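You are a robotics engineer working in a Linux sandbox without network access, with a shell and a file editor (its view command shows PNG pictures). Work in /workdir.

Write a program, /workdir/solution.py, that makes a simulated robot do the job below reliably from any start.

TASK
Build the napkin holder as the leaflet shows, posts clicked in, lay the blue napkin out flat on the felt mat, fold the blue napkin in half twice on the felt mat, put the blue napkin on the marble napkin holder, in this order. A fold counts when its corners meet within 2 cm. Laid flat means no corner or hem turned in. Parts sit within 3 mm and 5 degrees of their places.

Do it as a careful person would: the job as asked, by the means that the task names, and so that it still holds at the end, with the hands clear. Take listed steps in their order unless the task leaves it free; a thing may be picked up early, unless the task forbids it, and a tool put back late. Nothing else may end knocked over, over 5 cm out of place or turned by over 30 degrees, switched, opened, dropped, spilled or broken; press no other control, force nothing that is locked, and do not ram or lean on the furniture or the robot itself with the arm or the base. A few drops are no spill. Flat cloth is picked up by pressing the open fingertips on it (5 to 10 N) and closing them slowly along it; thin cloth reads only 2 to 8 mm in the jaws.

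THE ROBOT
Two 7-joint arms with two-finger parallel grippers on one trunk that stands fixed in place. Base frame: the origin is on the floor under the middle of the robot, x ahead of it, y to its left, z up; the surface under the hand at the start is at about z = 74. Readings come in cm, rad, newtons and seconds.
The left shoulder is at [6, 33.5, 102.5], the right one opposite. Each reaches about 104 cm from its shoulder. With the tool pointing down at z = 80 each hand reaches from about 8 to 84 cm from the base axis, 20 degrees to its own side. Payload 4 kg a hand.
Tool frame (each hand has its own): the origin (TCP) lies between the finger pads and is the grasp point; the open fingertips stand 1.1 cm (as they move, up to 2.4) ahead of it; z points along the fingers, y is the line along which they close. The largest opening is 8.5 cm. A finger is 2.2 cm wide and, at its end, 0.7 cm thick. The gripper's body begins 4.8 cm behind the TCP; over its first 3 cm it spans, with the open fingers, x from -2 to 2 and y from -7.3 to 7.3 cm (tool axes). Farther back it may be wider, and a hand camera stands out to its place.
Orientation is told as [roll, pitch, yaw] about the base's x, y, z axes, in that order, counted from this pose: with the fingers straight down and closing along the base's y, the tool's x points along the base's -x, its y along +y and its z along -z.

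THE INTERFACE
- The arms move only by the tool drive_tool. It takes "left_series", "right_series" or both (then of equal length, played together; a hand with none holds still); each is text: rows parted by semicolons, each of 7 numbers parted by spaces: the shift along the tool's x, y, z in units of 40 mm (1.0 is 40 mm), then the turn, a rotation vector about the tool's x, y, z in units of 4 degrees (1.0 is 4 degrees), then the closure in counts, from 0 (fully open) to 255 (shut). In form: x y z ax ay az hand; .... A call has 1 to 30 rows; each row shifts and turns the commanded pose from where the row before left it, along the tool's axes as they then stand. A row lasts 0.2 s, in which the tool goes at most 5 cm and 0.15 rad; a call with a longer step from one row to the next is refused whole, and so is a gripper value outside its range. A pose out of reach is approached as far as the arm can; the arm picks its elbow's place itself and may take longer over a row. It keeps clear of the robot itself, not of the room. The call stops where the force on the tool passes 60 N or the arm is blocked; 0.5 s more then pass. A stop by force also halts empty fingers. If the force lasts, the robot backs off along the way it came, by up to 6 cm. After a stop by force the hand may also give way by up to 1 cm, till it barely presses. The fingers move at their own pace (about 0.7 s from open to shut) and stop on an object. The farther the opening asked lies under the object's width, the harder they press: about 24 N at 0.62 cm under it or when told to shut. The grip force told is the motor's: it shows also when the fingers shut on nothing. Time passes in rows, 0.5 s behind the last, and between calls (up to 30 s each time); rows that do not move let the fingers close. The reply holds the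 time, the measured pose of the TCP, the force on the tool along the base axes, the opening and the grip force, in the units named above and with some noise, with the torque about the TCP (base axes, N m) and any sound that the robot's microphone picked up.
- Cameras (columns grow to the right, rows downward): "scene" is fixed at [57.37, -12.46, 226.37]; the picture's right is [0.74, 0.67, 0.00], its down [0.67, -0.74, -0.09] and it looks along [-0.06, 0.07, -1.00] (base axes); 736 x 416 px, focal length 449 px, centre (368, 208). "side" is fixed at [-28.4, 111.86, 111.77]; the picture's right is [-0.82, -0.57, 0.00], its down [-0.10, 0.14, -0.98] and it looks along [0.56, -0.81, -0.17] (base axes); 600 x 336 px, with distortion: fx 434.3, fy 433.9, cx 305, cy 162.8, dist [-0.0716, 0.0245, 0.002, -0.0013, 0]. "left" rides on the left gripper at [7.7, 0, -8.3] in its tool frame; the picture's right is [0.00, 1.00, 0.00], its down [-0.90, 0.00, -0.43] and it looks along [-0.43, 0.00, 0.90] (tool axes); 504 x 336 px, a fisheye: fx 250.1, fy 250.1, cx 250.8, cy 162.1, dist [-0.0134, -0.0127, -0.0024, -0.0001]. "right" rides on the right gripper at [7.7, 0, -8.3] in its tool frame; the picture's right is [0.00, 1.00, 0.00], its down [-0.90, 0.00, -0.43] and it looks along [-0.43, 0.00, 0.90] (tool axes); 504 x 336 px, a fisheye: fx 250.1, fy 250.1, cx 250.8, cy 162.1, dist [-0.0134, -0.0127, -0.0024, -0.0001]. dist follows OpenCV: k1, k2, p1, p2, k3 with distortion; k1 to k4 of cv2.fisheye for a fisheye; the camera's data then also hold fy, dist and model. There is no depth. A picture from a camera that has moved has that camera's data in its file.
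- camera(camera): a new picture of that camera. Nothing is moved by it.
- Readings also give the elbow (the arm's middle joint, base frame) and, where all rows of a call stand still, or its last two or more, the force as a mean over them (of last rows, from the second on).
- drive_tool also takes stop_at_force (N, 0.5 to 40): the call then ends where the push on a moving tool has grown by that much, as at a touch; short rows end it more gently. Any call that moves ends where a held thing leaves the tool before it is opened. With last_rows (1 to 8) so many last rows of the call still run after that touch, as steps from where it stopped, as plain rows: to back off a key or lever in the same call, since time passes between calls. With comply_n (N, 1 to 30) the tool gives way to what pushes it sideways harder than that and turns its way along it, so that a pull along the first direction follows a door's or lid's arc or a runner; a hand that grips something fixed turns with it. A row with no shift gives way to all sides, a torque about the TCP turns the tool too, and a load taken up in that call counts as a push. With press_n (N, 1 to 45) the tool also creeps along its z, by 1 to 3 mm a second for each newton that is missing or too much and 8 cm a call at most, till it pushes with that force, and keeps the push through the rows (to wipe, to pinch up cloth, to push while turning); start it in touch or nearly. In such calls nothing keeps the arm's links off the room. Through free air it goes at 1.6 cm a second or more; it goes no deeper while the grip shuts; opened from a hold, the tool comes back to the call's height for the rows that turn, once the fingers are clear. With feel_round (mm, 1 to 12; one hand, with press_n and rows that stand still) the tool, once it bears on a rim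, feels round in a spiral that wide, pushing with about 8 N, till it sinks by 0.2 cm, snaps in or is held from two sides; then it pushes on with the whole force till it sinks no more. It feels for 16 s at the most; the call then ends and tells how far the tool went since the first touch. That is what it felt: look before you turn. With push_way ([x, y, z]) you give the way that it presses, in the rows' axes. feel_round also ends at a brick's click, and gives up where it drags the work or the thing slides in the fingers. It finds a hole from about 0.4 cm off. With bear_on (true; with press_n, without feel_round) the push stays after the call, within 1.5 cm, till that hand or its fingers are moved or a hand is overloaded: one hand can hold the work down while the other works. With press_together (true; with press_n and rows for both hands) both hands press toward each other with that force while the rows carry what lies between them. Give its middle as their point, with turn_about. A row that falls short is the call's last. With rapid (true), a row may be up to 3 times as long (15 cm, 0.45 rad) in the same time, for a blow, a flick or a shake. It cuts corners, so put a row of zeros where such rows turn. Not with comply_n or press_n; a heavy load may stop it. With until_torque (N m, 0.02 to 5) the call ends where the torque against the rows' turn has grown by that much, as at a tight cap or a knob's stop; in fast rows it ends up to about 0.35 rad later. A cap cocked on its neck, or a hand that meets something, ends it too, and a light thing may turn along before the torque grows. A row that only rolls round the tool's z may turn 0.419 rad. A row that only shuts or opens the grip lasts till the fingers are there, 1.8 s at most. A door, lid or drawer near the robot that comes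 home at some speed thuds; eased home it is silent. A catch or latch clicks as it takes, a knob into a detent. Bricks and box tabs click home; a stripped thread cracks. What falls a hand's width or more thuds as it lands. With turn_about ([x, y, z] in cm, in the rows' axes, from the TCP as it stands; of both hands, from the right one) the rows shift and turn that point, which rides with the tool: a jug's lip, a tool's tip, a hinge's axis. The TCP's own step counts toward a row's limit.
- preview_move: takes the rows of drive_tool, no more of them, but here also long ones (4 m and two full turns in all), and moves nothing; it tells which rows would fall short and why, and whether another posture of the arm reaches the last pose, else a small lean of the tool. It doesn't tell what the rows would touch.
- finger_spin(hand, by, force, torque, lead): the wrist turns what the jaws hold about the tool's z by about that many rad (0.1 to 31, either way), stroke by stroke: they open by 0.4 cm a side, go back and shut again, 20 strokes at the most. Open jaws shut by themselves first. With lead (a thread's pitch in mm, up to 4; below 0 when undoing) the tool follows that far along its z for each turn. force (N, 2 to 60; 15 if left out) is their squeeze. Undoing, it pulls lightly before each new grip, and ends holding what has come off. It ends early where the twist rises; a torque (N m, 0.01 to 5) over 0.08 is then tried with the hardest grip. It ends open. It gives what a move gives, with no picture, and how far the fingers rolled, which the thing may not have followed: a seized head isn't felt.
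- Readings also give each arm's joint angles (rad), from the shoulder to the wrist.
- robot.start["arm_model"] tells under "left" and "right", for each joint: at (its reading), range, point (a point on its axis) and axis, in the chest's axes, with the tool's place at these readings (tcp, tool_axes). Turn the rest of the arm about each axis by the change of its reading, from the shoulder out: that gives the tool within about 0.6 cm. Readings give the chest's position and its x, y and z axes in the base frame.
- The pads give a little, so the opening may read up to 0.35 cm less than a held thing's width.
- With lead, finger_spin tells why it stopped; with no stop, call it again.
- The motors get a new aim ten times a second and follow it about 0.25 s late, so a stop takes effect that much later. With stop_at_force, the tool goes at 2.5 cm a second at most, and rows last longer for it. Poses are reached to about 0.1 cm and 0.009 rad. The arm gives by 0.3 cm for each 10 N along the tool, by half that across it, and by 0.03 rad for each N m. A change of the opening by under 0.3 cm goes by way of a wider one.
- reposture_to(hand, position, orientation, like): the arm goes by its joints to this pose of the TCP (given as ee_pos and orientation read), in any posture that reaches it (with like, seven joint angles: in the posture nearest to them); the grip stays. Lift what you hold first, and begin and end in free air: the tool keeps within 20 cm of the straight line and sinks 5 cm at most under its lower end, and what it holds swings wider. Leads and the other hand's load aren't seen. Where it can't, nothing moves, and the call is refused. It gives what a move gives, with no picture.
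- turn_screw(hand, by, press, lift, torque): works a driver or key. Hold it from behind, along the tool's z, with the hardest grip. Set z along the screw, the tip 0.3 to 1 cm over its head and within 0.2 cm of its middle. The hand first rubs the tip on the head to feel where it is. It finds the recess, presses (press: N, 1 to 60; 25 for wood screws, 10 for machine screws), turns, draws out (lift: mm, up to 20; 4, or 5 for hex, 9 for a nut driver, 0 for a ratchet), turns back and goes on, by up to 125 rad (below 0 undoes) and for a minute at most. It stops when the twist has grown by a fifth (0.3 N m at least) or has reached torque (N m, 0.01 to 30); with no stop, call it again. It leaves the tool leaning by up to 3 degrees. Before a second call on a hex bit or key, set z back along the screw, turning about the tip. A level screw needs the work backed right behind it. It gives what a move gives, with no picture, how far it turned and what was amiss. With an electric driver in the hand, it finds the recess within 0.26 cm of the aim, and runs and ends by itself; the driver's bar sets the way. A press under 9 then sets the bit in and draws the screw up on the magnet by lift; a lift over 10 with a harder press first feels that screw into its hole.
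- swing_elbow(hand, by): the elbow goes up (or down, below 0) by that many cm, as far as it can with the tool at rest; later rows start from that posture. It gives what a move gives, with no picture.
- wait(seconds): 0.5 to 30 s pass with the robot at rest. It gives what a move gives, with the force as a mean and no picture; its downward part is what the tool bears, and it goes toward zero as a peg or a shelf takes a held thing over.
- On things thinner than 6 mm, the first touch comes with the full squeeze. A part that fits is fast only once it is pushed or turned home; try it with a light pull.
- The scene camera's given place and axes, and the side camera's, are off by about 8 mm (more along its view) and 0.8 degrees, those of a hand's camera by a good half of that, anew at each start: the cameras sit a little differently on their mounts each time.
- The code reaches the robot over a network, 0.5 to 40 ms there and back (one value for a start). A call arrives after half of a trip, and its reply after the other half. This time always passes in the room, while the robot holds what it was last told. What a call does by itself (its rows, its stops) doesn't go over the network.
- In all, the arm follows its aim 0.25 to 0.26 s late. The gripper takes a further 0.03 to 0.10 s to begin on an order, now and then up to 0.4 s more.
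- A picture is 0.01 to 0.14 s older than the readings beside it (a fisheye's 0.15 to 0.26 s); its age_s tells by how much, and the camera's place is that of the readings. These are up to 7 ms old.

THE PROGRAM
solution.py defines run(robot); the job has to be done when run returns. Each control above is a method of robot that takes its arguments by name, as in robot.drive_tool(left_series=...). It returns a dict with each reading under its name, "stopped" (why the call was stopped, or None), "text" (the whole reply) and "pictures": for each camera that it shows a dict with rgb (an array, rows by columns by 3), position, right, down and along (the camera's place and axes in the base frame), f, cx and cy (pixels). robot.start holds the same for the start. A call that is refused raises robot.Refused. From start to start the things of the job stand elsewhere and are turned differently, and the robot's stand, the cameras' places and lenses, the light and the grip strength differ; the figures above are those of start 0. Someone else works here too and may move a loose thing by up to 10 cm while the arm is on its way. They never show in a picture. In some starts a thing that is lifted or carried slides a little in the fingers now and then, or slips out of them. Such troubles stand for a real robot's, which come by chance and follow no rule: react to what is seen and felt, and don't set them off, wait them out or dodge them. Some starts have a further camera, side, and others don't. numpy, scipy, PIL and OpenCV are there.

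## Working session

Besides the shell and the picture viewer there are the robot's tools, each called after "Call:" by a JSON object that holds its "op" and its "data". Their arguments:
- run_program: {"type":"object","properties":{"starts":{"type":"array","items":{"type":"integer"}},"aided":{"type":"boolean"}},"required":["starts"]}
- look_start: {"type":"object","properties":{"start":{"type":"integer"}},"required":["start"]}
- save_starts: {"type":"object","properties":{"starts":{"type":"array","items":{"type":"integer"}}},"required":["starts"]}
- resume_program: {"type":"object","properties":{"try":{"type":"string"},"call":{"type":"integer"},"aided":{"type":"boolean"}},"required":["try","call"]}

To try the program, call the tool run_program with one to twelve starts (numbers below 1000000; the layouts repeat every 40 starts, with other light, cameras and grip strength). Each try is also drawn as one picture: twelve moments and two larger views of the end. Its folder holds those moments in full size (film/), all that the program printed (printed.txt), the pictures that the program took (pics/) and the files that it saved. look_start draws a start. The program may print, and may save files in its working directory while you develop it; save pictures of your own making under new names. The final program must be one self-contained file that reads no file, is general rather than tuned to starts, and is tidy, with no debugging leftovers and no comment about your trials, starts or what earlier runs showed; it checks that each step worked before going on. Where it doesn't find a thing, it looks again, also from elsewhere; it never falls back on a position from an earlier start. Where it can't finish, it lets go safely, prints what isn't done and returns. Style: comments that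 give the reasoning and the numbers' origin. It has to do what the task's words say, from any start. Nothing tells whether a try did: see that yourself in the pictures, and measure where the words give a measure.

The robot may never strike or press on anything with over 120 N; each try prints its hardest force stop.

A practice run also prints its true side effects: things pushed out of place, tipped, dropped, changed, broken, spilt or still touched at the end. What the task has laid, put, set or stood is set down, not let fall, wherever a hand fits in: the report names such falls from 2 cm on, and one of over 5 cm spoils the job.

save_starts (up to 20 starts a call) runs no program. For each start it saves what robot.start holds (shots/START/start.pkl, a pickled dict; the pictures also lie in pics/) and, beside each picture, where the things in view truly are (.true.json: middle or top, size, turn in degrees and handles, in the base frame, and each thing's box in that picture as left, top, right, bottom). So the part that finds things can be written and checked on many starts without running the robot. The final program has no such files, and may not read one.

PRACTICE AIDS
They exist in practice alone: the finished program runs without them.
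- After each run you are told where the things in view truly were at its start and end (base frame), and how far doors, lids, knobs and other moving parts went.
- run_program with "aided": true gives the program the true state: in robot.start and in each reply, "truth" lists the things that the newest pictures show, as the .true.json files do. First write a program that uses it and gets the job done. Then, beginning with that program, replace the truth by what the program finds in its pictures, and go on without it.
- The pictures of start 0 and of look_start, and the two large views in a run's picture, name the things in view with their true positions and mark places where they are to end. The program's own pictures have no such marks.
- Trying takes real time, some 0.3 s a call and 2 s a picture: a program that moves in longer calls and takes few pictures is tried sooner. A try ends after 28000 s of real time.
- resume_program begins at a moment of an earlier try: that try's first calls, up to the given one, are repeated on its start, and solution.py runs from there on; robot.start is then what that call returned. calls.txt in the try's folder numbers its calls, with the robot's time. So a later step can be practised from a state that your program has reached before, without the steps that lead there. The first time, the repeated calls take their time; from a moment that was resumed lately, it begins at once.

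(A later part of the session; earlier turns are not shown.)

View /workdir/tmp/a.png

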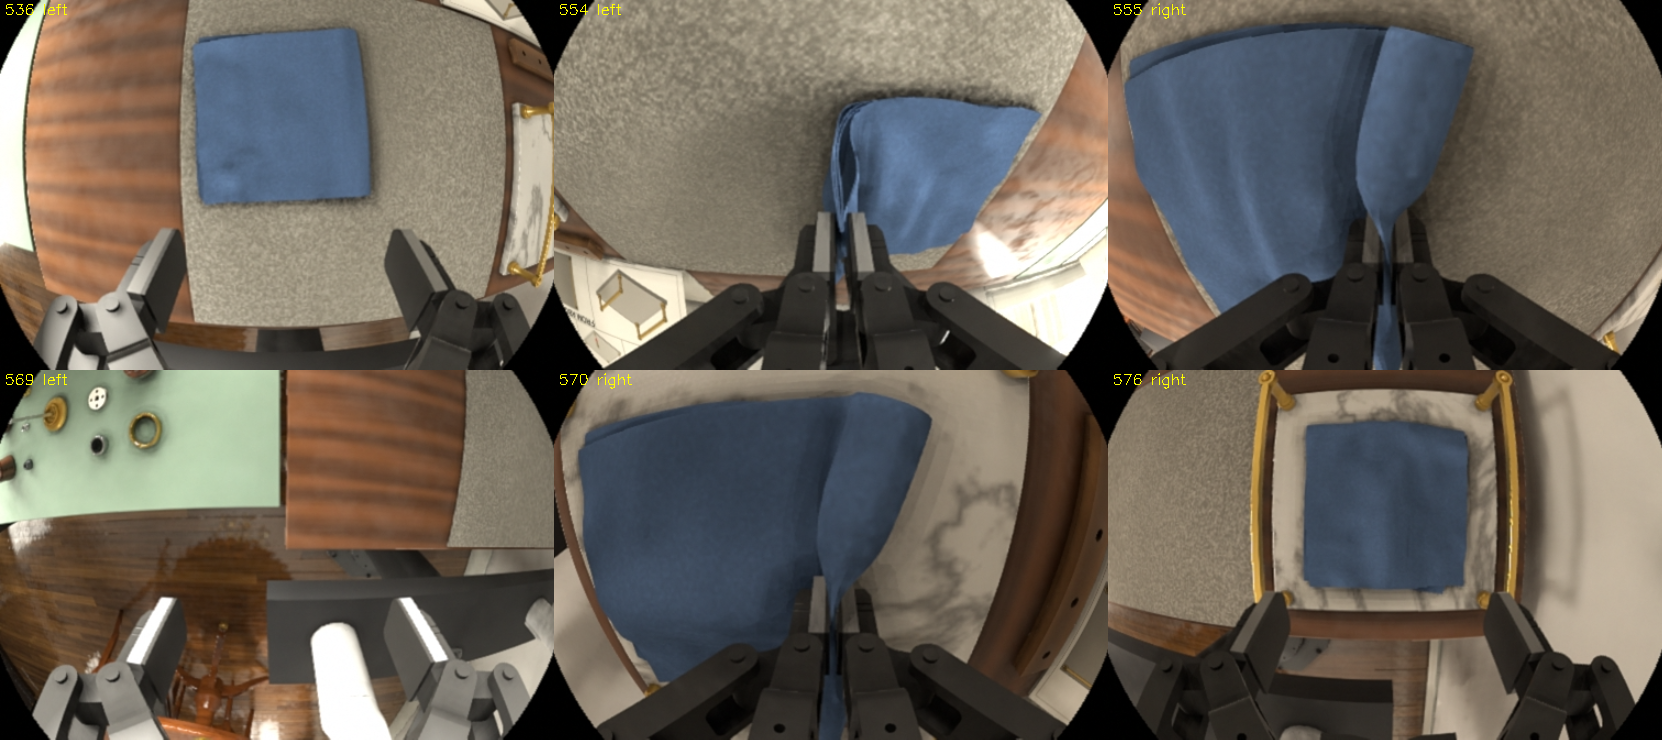

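```bash
cd /workdir; wc -l src/*; cat dev/B.sh dev/R.sh; cat src/70_fold.py
```

```text
    79 src/10_head.py
   236 src/20_motion.py
    21 src/25_cloth_motion.py
   188 src/30_vision.py
   298 src/35_parts.py
   105 src/37_outline.py
   121 src/40_work.py
   490 src/50_holder.py
   462 src/60_spread.py
   228 src/70_fold.py
    64 src/80_run.py
  2292 total
#!/bin/bash
cd /workdir; cat src/[1-8]*.py dev/spy.py dev/$1.py > solution.py; python -c "import solution"
#!/bin/bash
# R.sh RUN MAIN: build for resuming RUN (restores calibration, mat and holder)
cd /workdir; python - "$1" <<'P' > tmp/keep.py
import sys,pickle,re,glob,numpy as np,os
d='runs/'+sys.argv[1]; s=d.split('start')[-1]
k=pickle.load(open(d+'/pics.pkl','rb'))[-1]['keep']
L=open(d+'/log.txt').read()
def fr(n):
    m=re.findall(r'## %s (\[.*?\]) (\S+)'%n,L)[-1]; return 'Frame(%s,%s*DEG)'%m
print('def restore(robot):\n    b=Bench(robot); b.mat=%s; b.holder=%s'%(fr('MAT'),fr('HOLDER')))
print("    note('MAT',b.mat.middle,b.mat.yaw/DEG); note('HOLDER',b.holder.middle,b.holder.yaw/DEG)")
for h in k: print('    b.mount[%r],b.balance[%r]=robot.keep[%r]=np.array(%s),np.array(%s)'%(h,h,h,k[h][0].tolist(),np.array(k[h][1],float).tolist()))
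print('    return b')
P
cat src/[1-8]*.py dev/spy.py tmp/keep.py dev/$2.py > solution.py; python -c "import solution"


# ---------------------------------------------------------------------------------------------
# Folding the napkin and putting it on the holder
# ---------------------------------------------------------------------------------------------

HALF = EDGE / 2
HEM_FLAP, BACK_FLAP = 2.6, 6.3  # so much cloth stands up between the jaws when they clamp the hems or the back
FEED = 1.5
PA, PL, ASKEW, FEED2, SHORT = 2.4, 2.8, 25 * DEG, 1.0, -0.3
RAISE = ((-0.5, 4, 0), (2.5, 7.5, 0.2), (5.5, 9, 0.4), (9, 8, 0.5))
BEYOND = 1.4  # so far outside the edge the second finger waits


class Folder(Cloth):
    """A pinch takes the upper layer alone. To hold several, one hand pins them with one finger, the other
    hand raises their edge against that finger, and the second finger shuts on them: a clamp."""

    def is_folded(self, outline, size):
        """Whether the napkin is a clean rectangle of this size.

        A layer that falls short by some length leaves the other one longer by half of it. One that
        is turned back shows its edges inside. A hand that still holds on dents and rumples its own end.
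        """
        edges = outline.inner_edges
        for hand in self.side:
            edges = edges[np.linalg.norm(edges - self.fingertips(hand)[:2], axis=1) > 9]
        note('FOLDED?', self.bench.robot.n, outline.size, outline.share * EDGE ** 2 / np.prod(size), np.abs(outline.strays).max(), len(edges), napkin(), fold_gaps())  # DEV
        return (np.all(outline.size < np.array(size) + 1.5) and outline.share * EDGE ** 2 > 0.92 * np.prod(size)
                and len(edges) < 10 and (bool(self.side) or np.abs(outline.strays).max() < 1.25))

    def first_fold(self, outline):
        """Lift the napkin by the middles of its side hems: both halves hang alike, and are drawn down as one.

        The crease ends on the far side, and the right hand keeps its end. Returns the outline, or None.
        """
        arms, mat, box = self.arms, self.mat, outline.box
        spots = {}
        for hand in HANDS:
            hem = outline.nearest((outline.end(1, SIDE[hand]) + outline.end(-1, SIDE[hand])) / 2)
            spots[hand] = (hem - box.left * SIDE[hand] * 1.3, tool(box.yaw + math.pi / 2))
            self.side[hand] = 0.0
        self.bench.rise("right", 92)
        arms.move({hand: (at(xy, 95), axes) for hand, (xy, axes) in spots.items()})
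        self.pinch(spots)
        if not all(map(self.holds_firmly, HANDS)):
            self.unpinch(HANDS)
            return None
        span, axes = self.span(), tool(mat.yaw + math.pi / 2)
        crease = max(60 - mat.middle[0], 1.5)  # where both hands reach the second fold, with the hems on the mat
        aside = np.clip(mat.local(self.bench.holder.middle)[1] + 38.3, 1.3, 5)  # and the knuckles keep off the holder

        def both(ahead, height):
            return {hand: tips(at(mat.place(ahead, aside + SIDE[hand] * span / 2), MAT_Z + height), axes) for hand in HANDS}

        # The way down runs flat enough to keep the hems trailing, so that they can't curl under.
        if not (self.follow([both(0, 10), both(0, 20), both(crease - 22, 20)], 12, rest=4)
                and self.follow([both(crease - back, height) for back, height in ((20, 16), (14, 9), (6, 3.5), (0, 0.7))],
                                10, rest=2)):
            return None
        self.slip_off("left", mat.ahead, 2.5)
        outline = self.overview("left", mat.place(crease - 15, 3), 100)
        return outline if self.is_folded(outline, (HALF, EDGE)) else None

    def slip_off(self, hand, direction, length, climb=0.0):
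        """Open a hand while it moves on, so that the trailing finger doesn't push the cloth back."""
        position, axes = self.arms.aim[hand]
        self.arms.play({hand: [(position + at(direction, climb) * s, axes, grip_for(min(2 * s, 2.0)))
                               for s in np.arange(0.5, length + 0.1, 0.5)]}, lambda: True)
        self.lift_off([hand])
        del self.side[hand]

    def pin(self, hand, edge, inward, flap, axes, feed=0.0):
        """Bear on all layers with the inner finger, `flap` from their edge; the other one just clears the felt.

        The finger first slides inward by `feed`, and takes the upper layer along.
        """
        opening = flap + BEYOND
        axes = tilt(axes, inward, -0.18 / opening)
        self.land({hand: (edge + inward * (flap - opening / 2 - feed), axes)}, opening, 2)
        if feed:
            self.arms.shift(hand, at(inward * feed, 0), speed=2, press_n=2)
        self.arms.go(hand, rest=3, press_n=5.5, bear_on=True)
        note('PINNED', gaps_now(0))  # DEV

    def clamp(self, hand, inward, flap):
        """Shut the outer finger on the layers that stand up beside the pinning one."""
        arms, opening = self.arms, flap + BEYOND
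        position, axes = arms.aim[hand]
        self.side[hand], path = 0.0, []
        for k in np.r_[np.linspace(0, 1, 3 + round(1.2 * opening))[1:], 1, 1, 1]:
            rise = tip_ahead(opening * (1 - k)) - tip_ahead(opening) + 0.25 * k ** 2
            path.append((position + at(inward * k * opening / 2, rise), axes, grip_for(opening * (1 - k))))
        arms.play({hand: path}, lambda: True)
        for _ in range(3):  # fingertips that rub on the felt take longer
            if arms.state[hand + "_grasp_force"] < 18:
                arms.play({hand: [(arms.aim[hand][0] + UP * 0.1, axes, 255)] * 3}, lambda: True)
        note('SHUT', arms.opening("left"), arms.opening("right"), gaps_now(1))  # DEV
        return self.holds(hand)

    def second_fold(self, outline):
        """Carry the right half over onto the left one, by the crease's end and both near corners."""
        arms = self.arms
        near_right, near_left = outline.end(-1, -1), outline.end(-1, 1)
        hem = Frame(near_right, heading(near_left - near_right) - math.pi / 2)
        width, left, ahead = norm(near_left - near_right), at(hem.left, 0), at(hem.ahead, 0)
        pin, held = at(hem.place(PA, PL), MAT_Z + 0.1), self.fingertips("right")
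        inward, flap = way(hem.yaw + math.pi / 2 + ASKEW), PL / math.cos(ASKEW) + 0.4

        def turned(part):
            """The right hand turns half round with its end of the crease; at first it leans away from the left one."""
            return tilt(tool(hem.yaw + math.pi * (0.5 - part)), hem.ahead, -10 * DEG * (1 - part))

        def clamping(part):
            """The left hand leans back, under the right forearm. It ends as its own mirror image, the fingers trailing."""
            return tilt(tool(hem.yaw + ASKEW * (1 - 2 * part), 20 * DEG), -hem.left, 25 * DEG * part)

        arms.go("right", *tips(held + UP * 0.6, turned(0)), speed=8)
        arms.go("left", *tips(at(hem.place(PA, 14), MAT_Z + 7), clamping(0), grip_for(flap + BEYOND)))
        self.pin("left", pin[:2] - inward * flap, inward, flap, clamping(0), FEED2)
        reach = norm(pin - held)
        raised = [{"right": tips(pin + left * s + UP * z + ahead * math.sqrt(reach ** 2 - s ** 2 - z ** 2), turned(part))}
                  for s, z, part in RAISE]
        if not (self.follow(raised, 8, rest=2) and self.clamp("left", inward, flap)):
            self.side.setdefault("left", 0.0)
            return None
        # Each grip goes to its mirror image.
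        starts = {"left": pin[:2], "right": held[:2]}
        ends = {hand: xy + hem.left * (width - SHORT - 2 * hem.local(xy)[1]) for hand, xy in starts.items()}
        goals = []
        for k, height, part in ((0.25, 8, 0.5), (0.5, 10, 0.65), (0.75, 5.5, 0.9), (0.92, 2.4, 1), (1, 1.7, 1)):
            places = {hand: at(starts[hand] + (ends[hand] - starts[hand]) * k, MAT_Z + height) for hand in HANDS}
            places["right"] -= ahead * 1.2 * min(1, (part - 0.5) * 2)  # the ridge in its jaws has turned round too
            leans = [tilt(turned(part), way(outward("right", places["right"])), lean * DEG) for lean in range(0, 31, 5)]
            goals.append({"left": tips(places["left"], clamping(2 * part - 1)),
                          "right": tips(places["right"], min(leans, key=lambda axes: strain("right", *tips(places["right"], axes))))})
        if not self.follow(goals, 10, rest=2):
            return None
        note('DOWN2', self.bench.robot.n, gaps_now(1))  # DEV
        self.slip_off("left", hem.left, 3.0, 0.3)
        self.slip_off("right", hem.ahead, 2.5)
        self.bench.find_base()
        outline = self.overview("left", hem.place(7, width * 0.75), 94)
        return outline if self.is_folded(outline, (HALF, HALF)) else None

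    def clamp_back(self, outline):
        """Clamp all four layers with the right hand; the left one raises the back by its near end."""
        arms, box = self.arms, outline.box
        back = outline.nearest((outline.end(-1, -1) + outline.end(1, -1)) / 2) + box.ahead * 0.5
        spot = outline.nearest(outline.end(-1, -1) + box.ahead * 2.0) + box.left * (2.6 - PINCH / 2)
        helping, holding = tilt(tool(box.yaw + math.pi, -25 * DEG), box.left, 3 * DEG), tool(box.yaw, -5 * DEG)
        arms.straighten("left", SWIVEL["left"], 0.3)
        arms.go("left", *tips(at(spot, MAT_Z + 7), helping, grip_for(PINCH)))
        arms.go("right", *tips(at(back - box.left * 12 + box.ahead * 3, MAT_Z + 14), holding, 0))
        self.pin("right", back, box.left, BACK_FLAP, holding, FEED)
        # The inner finger pushes a little toward the hems, or the pinch would draw the upper layer from them.
        self.side["left"] = 0.0
        self.pinch({"left": (spot, helping)}, 5, at(box.left, 0) * (PINCH / 2 + 0.6))
        note('HELP', gaps_now(0))  # DEV
        start = arms.aim["left"][0]
        raised = [{"left": (start + at(box.left * left + box.ahead * ahead, up), None)}
                  for left, ahead, up in ((0.3, 0.2, 2), (1.5, 0.6, 3.8), (3.1, 1.0, 4.6))]
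        clamped = self.follow(raised, 6, rest=2) and self.clamp("right", box.left, BACK_FLAP)
        self.side.setdefault("right", 0.0)
        arms.go("left", grip=grip_for(2.5), rest=1)
        del self.side["left"]
        arms.shift("left", at(-box.ahead * 4, 7), speed=12)
        self.bench.park("left")
        return clamped

    def put_on_holder(self, outline):
        """Carry the folded napkin by its back to the holder and draw it down on the marble. True if it lies well.

        Cloth catches on the rails, so it comes in between the near posts. It first hangs beyond the
        table, whose edge then turns all its hems back alike.
        """
        arms, holder = self.arms, self.bench.holder
        if not self.clamp_back(outline):
            return False
        start, yaw, line = self.fingertips("right"), outline.box.yaw, 0.7  # the open side spreads wider
        lifted = [(start + at(outline.box.left * left, up), tool(yaw)) for left, up in ((1, 3.5), (2, 8.5))]
        lifted += [(at(self.mat.place(-3, 3), MAT_Z + 15), tool(yaw)), (at(holder.place(0, 24), 100), tool(holder.yaw))]
        axes = tool(holder.yaw + math.pi / 2)

        def over(ahead, z, lean=0.0, left=line):
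            return at(holder.place(ahead, left), z), tilt(axes, -holder.ahead, lean * DEG)

        for way_points, speed in ((lifted, 10), ([over(-22, 100, 25), over(-22, 86.5, 25)], 15),
                                  ([over(-13, 86.5, 10), over(-8, 86), over(-2, 82), over(3.8, MARBLE_Z + 1)], 7)):
            if not self.follow([{"right": tips(*pose)} for pose in way_points], speed, rest=2):
                return False
            note('STAGE', gaps_now(0))  # DEV
        note('DOWN3', self.bench.robot.n, gaps_now(1))  # DEV
        # The hand wipes forward as it rises, so that the flap falls that way.
        position = arms.aim["right"][0]
        arms.play({"right": [(position + at(holder.ahead * ahead, up), tilt(axes, -holder.ahead, lean * DEG), grip_for(opening))
                             for ahead, up, lean, opening in ((0.5, 0.2, 7, 1.2), (1.2, 0.5, 14, 1.8), (1.8, 1.4, 15, 2), (2.6, 2.7, 15, 2),
                                                              (3.6, 4, 15, 2), (4.8, 5, 15, 2), (6, 6, 15, 2), (7, 7.5, 15, 2))]},
                  lambda: True)
        del self.side["right"]
        outline = self.on_holder()
        return bool(outline) and self.is_folded(outline, (HALF, HALF)) and np.abs(holder.local(outline.rim)).max() < MARBLE_HALF

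    def on_holder(self):
        """The outline of what lies on the marble."""
        holder = self.bench.holder
        self.bench.rise("right", 92)
        view = self.bench.look_at("right", at(holder.middle, MARBLE_Z), 96, holder.yaw, 20 * DEG, 0)
        outline = find_napkin([view], holder.middle, 20, MARBLE_Z + 0.3)
        note('PUT', outline and holder.local(outline.box.middle), outline and outline.box.yaw / DEG)  # DEV
        return outline

    def fetch_back(self):
        """If the napkin lies on the holder, bring it to the mat again."""
        holder = self.bench.holder
        self.bench.park("left")
        for depth in (0.0, 1.5, 3.0):
            outline = self.on_holder()
            cells = outline.cells[np.abs(holder.local(outline.cells)).max(1) < 9] if outline else []
            if len(cells) * 0.15 ** 2 < 25:
                return
            xy = holder.place(*np.clip(holder.local(cells.mean(0)) + (depth, 0), -4, 4))
            self.side["right"] = 0.0
            self.arms.go("right", *tips(at(xy, 90), tool(holder.yaw), grip_for(PINCH)))
            self.pinch({"right": (xy, tool(holder.yaw))})
            if self.holds("right"):
                self.draw_out("right")
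            self.release(["right"])
```

```bash
cd /workdir; cat src/10_head.py src/20_motion.py src/25_cloth_motion.py src/80_run.py
```

```text
"""Build the napkin holder, lay the napkin flat, fold it twice and put it on the holder.

Lengths are in cm and angles in rad, in the robot's base frame, unless a name says otherwise.
"""
import itertools
import math
import re
from collections import namedtuple
from functools import cached_property

import cv2
import numpy as np
from scipy import ndimage
from scipy.optimize import least_squares, minimize
from scipy.spatial.transform import Rotation

HANDS = ("left", "right")
UP = np.array([0.0, 0.0, 1.0])
DEG = math.pi / 180

TABLE_Z = 74.0
MAT_Z = 74.5


class Failed(Exception):
    """A step cannot be finished."""


def unit(v):
    v = np.asarray(v, float)
    return v / max(np.linalg.norm(v), 1e-9)


def norm(v):
    return float(np.linalg.norm(v))


def wrap(angle, period=2 * math.pi):
    return (angle + period / 2) % period - period / 2


def heading(v):
    return math.atan2(v[1], v[0])


def way(angle):
    return np.array([math.cos(angle), math.sin(angle)])


def left_of(v):
    return np.array([-v[1], v[0]])


def at(xy, z):
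    return np.array([xy[0], xy[1], z], float)


def turn(vector):
    return Rotation.from_rotvec(vector).as_matrix()


def turn_between(a, b):
    """The rotation vector, in base axes, that takes orientation a to b."""
    return Rotation.from_matrix(b @ a.T).as_rotvec()


class Frame:
    """A place and a heading on the table."""

    def __init__(self, middle, yaw=0.0):
        self.middle, self.yaw = np.array(middle[:2], float), yaw
        self.ahead, self.left = way(yaw), left_of(way(yaw))

    def place(self, ahead, left):
        return self.middle + self.ahead * ahead + self.left * left

    def local(self, xy):
        return (np.asarray(xy)[..., :2] - self.middle) @ np.array([self.ahead, self.left]).T


# ---------------------------------------------------------------------------------------------
# Motion
# ---------------------------------------------------------------------------------------------

FINGERS_DOWN = np.diag([-1.0, 1.0, -1.0])
SHOULDER = {"left": np.array([6.0, 33.5, 102.5]), "right": np.array([6.0, -33.5, 102.5])}
UPPER_ARM, FOREARM, HAND_LENGTH = 42.1, 31.5, 31.0  # from the joint points of arm_model
ROW_SHIFT, ROW_TURN = 4.8, 0.145  # a little under what a row may do
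GIVE = np.array([0.015, 0.015, 0.03])  # cm for each N along the tool's axes


def tool(side, lean=0.0, toward=None):
    """Tool axes with the fingers down and the camera on the side that has the heading `side`.

    The fingers then lean by `lean` toward the heading `toward`. By default that is the camera's
    side, which keeps the closing line level.
    """
    axes = turn(UP * (side - math.pi)) @ FINGERS_DOWN
    return turn(-at(left_of(way(side if toward is None else toward)), 0) * lean) @ axes


def elbow_and_wrist(hand, position, axes):
    """Where they are for a pose of the tool, with the elbow up."""
    wrist = position - HAND_LENGTH * axes[:, 2]
    along, span = unit(wrist - SHOULDER[hand]), min(norm(wrist - SHOULDER[hand]), UPPER_ARM + FOREARM - 0.1)
    foot = (UPPER_ARM ** 2 - FOREARM ** 2 + span ** 2) / (2 * span)
    height = math.sqrt(max(UPPER_ARM ** 2 - foot ** 2, 0))
    return SHOULDER[hand] + along * foot + unit(UP - along * along[2]) * height, wrist


def arm_shape(hand, position, axes):
    """Shoulder-to-wrist distance, wrist bend and wrist twist.

    The twist is 0 with the camera opposite the elbow; the last joint ends at +-175 degrees of it.
    """
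    elbow, wrist = elbow_and_wrist(hand, position, axes)
    forearm = axes.T @ unit(wrist - elbow)
    return norm(wrist - SHOULDER[hand]), math.acos(np.clip(forearm[2], -1, 1)), math.atan2(forearm[1], forearm[0])


def crowding(poses):
    """By how much the middle lines of the forearms and hands come nearer than 20 cm; at 14 they balk."""
    lines = []
    for hand, (position, axes) in poses.items():
        elbow, wrist = elbow_and_wrist(hand, position, axes)
        lines.append(np.r_[np.linspace(elbow, wrist, 8), np.linspace(wrist, position, 8)])
    return max(0.0, 20 - np.linalg.norm(lines[0][:, None] - lines[1], axis=2).min())


def strain(hand, position, axes):
    """How far a pose lies outside the range in which the arm moves freely; 0 inside it."""
    stretch, bend, twist = arm_shape(hand, position, axes)
    return (max(0, stretch - 70.0) + max(0, 29.0 - stretch)
            + max(0, bend - 106 * DEG) * 20 + max(0, 20 * DEG - bend) * 20
            + max(0, abs(twist) - 155 * DEG) * 20)


def outward(hand, position):
    return heading(np.asarray(position[:2]) - SHOULDER[hand][:2])


def grip_for(opening):
    """Closure counts for an opening in cm (measured with empty fingers)."""
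    return int(round(np.interp(opening, [0.0, 0.4, 1.8, 4.52, 8.5], [255, 240, 200, 120, 0])))


class Arms:
    """Drives the hands to poses given in the base frame."""

    def __init__(self, robot):
        self.robot = robot
        self.state = robot.start
        self.aim = {hand: self.pose(hand) for hand in HANDS}
        self.grip = {hand: grip_for(self.opening(hand)) if self.opening(hand) > 1.6 else 255 for hand in HANDS}

    def pose(self, hand):
        axes = Rotation.from_euler("xyz", self.state[hand + "_orientation"]).as_matrix() @ FINGERS_DOWN
        return np.array(self.state[hand + "_ee_pos"], float), axes

    def position(self, hand):
        return self.pose(hand)[0]

    def opening(self, hand):
        return self.state[hand + "_opening"]

    def force(self, hand):
        return np.array(self.state[hand + "_ft_force"], float)

    def play(self, paths, still_held=None, **options):
        """Run rows through the poses {hand: [(position, axes, grip), ...]}; True if not stopped.

        Cloth that settles in the jaws can pass for a lost load. The rows go on if `still_held` says so.
        """
        series = {}
        for hand, path in paths.items():
            position, axes = self.aim[hand]
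            series[hand] = []
            for new_position, new_axes, grip in path:
                shift = axes.T @ (new_position - position) / 4.0
                spin = axes.T @ turn_between(axes, new_axes) / (4 * DEG)
                series[hand].append(" ".join("%.4f" % v for v in (*shift, *spin)) + " %d" % grip)
                position, axes = new_position, new_axes
        count = len(next(iter(series.values())))
        for first in range(0, count, 30):
            last = min(first + 30, count)
            self.state = self.robot.drive_tool(
                **{hand + "_series": ";".join(rows[first:last]) for hand, rows in series.items()}, **options)
            for hand, path in paths.items():
                self.aim[hand], self.grip[hand] = path[last - 1][:2], path[last - 1][2]
            # The robot keeps its commanded pose from call to call, but moves it at a stop, while it
            # presses and where a row falls short. The measured pose and the arm's give then tell it.
            moved = self.state["stopped"] or "press_n" in options or "out of reach" in self.state["text"]
            for hand in paths:
                position, axes = self.pose(hand)
                force = axes.T @ self.force(hand)
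                if norm(force) > 3:
                    position = position - axes @ (force * GIVE)
                off = norm(position - self.aim[hand][0]) > 0.3 or norm(turn_between(axes, self.aim[hand][1])) > 0.02
                if moved or (off and norm(force) < 4):
                    self.aim[hand] = (position, axes)
            if self.state["stopped"]:
                lost = re.search(r"in row (\d+).*left the tool", self.state["text"])
                if not (lost and still_held and still_held()):
                    return False
                row = first + int(lost.group(1)) - 1
                return self.play({hand: path[row:] for hand, path in paths.items()}, still_held if row else None, **options)
        return True

    def line(self, hand, start, goal):
        """A pose as a function of 0..1 on a straight way, and its length, swing and roll.

        The hand rolls the way round that keeps the last joint off its ends.
        """
        (p, a), (q, b) = start, goal
        cross = np.cross(a[:, 2], b[:, 2])
        swing = unit(cross) * math.atan2(norm(cross), a[:, 2] @ b[:, 2])
        rest = (turn(swing) @ a).T @ b
        roll = math.atan2(rest[1, 0], rest[0, 0])

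        def pose(s, roll):
            return p + (q - p) * s, turn(swing * s) @ a @ turn(UP * roll * s)

        def wound(roll):
            twist = np.unwrap([arm_shape(hand, *pose(s, roll))[2] for s in np.linspace(0, 1, 17)])
            if start is self.aim[hand]:
                joint = self.state[hand + "_joint angles"][6] * (1 if hand == "right" else -1)
                twist += 2 * math.pi * round((joint - twist[0]) / (2 * math.pi))
            return max(abs(twist[-1]), 175 * DEG) + 0.01 * abs(roll)

        if abs(roll) > 0.1:
            roll = min(roll, roll - math.copysign(2 * math.pi, roll), key=wound)
        return (lambda s: pose(s, roll)), norm(q - p), norm(swing), abs(roll)

    def move(self, goals, speed=20.0, rest=0, **options):
        """Move straight to {hand: (position, axes[, grip])}; a list of such goals is a way through them.

        None keeps a value. The speed is in cm/s; `rest` rows that stand still are added.
        """
        goals = goals if isinstance(goals, list) else [goals]
        paths = {hand: [] for hand in goals[0]}
        poses = {hand: self.aim[hand] for hand in paths}
        grips = {hand: self.grip[hand] for hand in paths}
        for goal in goals:
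            lines, count = {}, 1
            for hand, (position, axes, *grip) in goal.items():
                end = (poses[hand][0] if position is None else np.array(position, float),
                       poses[hand][1] if axes is None else axes)
                lines[hand], length, swing, roll = self.line(hand, poses[hand], end)
                rows = max(length / min(speed * 0.2, ROW_SHIFT), math.hypot(swing, roll) / ROW_TURN)
                count = max(count, math.ceil(rows - 1e-6))
                poses[hand], grips[hand] = end, grip[0] if grip else grips[hand]
            for hand, pose in lines.items():
                paths[hand] += [(*pose(k / count), grips[hand]) for k in range(1, count + 1)]
        return self.play({hand: path + path[-1:] * rest for hand, path in paths.items()}, **options)

    def go(self, hand, position=None, axes=None, grip=None, **options):
        return self.move({hand: (position, axes) if grip is None else (position, axes, grip)}, **options)

    def shift(self, hand, by, **options):
        return self.go(hand, self.aim[hand][0] + by, **options)

    def settle(self, hand, position, axes, speed=10.0):
        """Go to a pose and take out most of the 1 mm and half degree that the joints' play leaves."""
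        if not self.go(hand, position, axes, speed=speed):
            return False
        for _ in range(3):
            now, now_axes = self.pose(hand)
            error, twist = position - now, turn_between(now_axes, axes)
            if norm(error[:2]) < 0.07 and abs(error[2]) < 0.15 and norm(twist) < 0.005:
                break
            aim, aim_axes = self.aim[hand]
            self.go(hand, aim + 0.6 * error, turn(0.6 * twist) @ aim_axes)
        return True

    def tool_pose(self, hand, angles):
        """Forward kinematics from the arm model in the start readings."""
        model = self.robot.start["arm_model"][hand]
        position, axes = np.array(model["tcp"], float), np.array(model["tool_axes"], float).T
        for k in reversed(range(7)):
            swing, point = turn(unit(model["axis"][k]) * (angles[k] - model["at"][k])), np.array(model["point"][k])
            position, axes = point + swing @ (position - point), swing @ axes
        return position + self.state["chest position"], axes

    def straighten(self, hand, swivel, within=0.15):
        """Set the arm's third joint, which swings the elbow, while the tool stays where it is.

        Rows leave that joint nearly as it is, so the posture then holds for the moves that follow.
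        A wrist that has bent through straight to its other side is turned back as well.
        """
        angles = np.array(self.state[hand + "_joint angles"], float)
        if angles[5] < 0:
            angles[4:] = angles[4] + math.pi, -angles[5], angles[6] + math.pi
        elif abs(angles[2] - swivel) < within:
            return
        position, axes = self.pose(hand)

        def miss(q, third):
            p, a = self.tool_pose(hand, q)
            return np.r_[p - position, 30 * turn_between(a, axes), 30 * (q[2] - third)]

        for third in np.linspace(angles[2], swivel, 5)[1:]:
            angles = least_squares(miss, angles, args=(third,)).x
        try:
            self.state = self.robot.reposture_to(
                hand=hand, position=self.state[hand + "_ee_pos"], orientation=self.state[hand + "_orientation"],
                like=[float(wrap(q)) for q in angles])
        except self.robot.Refused:
            self.state = self.robot.swing_elbow(hand=hand, by=20)
        self.aim[hand] = self.pose(hand)

    def heard(self, sound):
        return any(line.startswith("heard") and sound in line for line in self.state["text"].split("\n"))

    def wait(self, seconds):
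        self.state = self.robot.wait(seconds=seconds)

def tilt(axes, toward, angle):
    """The same tool with its fingers leaning by a further angle toward a level direction."""
    return turn(-at(left_of(toward), 0) * angle) @ axes


def easy(hand, position, side):
    """Tool axes for `side`, leaning from or toward the shoulder as little as the arm's range allows."""
    options = [tool(side, lean * DEG, outward(hand, position)) for lean in sorted(range(-30, 91, 5), key=abs)]
    return min(options, key=lambda axes: strain(hand, *tips(position, axes)))


def level(hand, position, side):
    """The same with the closing line kept level, as both fingertips must bear on flat cloth."""
    options = [tool(side, lean * DEG) for lean in sorted(range(-35, 36, 5), key=abs)]
    return min(options, key=lambda axes: strain(hand, *tips(position, axes)))


def tips(position, axes, *grip):
    """The goal that puts the shut fingertips at a position."""
    return (position - 2.45 * axes[:, 2], axes, *grip)


# ---------------------------------------------------------------------------------------------
# The job
# ---------------------------------------------------------------------------------------------

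STEPS = ("build the holder", "lay the napkin flat", "fold it once", "fold it twice", "put it on the holder")


class Job:
    def __init__(self, robot):
        self.bench, self.done = Bench(robot), 0  # how many of the steps stand done
        self.fitter = self.cloth = None

    def work(self):
        bench = self.bench
        bench.get_ready()
        bench.survey()
        for self.fitter in (PostFitter(bench), RailFitter(bench)):
            self.fitter.fit_all()
        note('BUILT', bench.robot.n, bench.arms.state['clock'])  # DEV
        bench.find_base()
        bench.park("right")
        bench.true_camera("left")
        for _ in range(5):
            self.done = 1
            if self.handle_napkin():
                return
            self.cloth.let_go()
            if self.done == 4:
                self.cloth.fetch_back()
        raise Failed("the napkin did not keep its folds")

    def handle_napkin(self):
        """One go at the napkin. Each step looks at what it did; after a miss, all starts from laying it flat."""
        self.cloth = Spreader(self.bench)
        outline = self.cloth.spread()
        note('FLAT', self.bench.robot.n, self.bench.arms.state['clock'])  # DEV
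        self.done, self.cloth = 2, Folder(self.bench)
        for step in (self.cloth.first_fold, self.cloth.second_fold, self.cloth.put_on_holder):
            outline = step(outline)
            if not outline:
                return False
            self.done += 1
        return True

    def stand_back(self):
        """Put down whatever is still held, and take the hands away."""
        if self.cloth:
            self.cloth.let_go()
        elif self.fitter and self.fitter.holds(0.5):
            self.fitter.set_down()
        for hand in HANDS:
            self.bench.park(hand)


def run(robot):
    job = Job(robot)
    for part in (job.work, job.stand_back):
        try:
            part()
        except (Failed, robot.Refused) as trouble:
            print("Stopped:", trouble)
    print("Not done: " + ", ".join(STEPS[job.done:]) if job.done < len(STEPS) else "All steps are done.")
```

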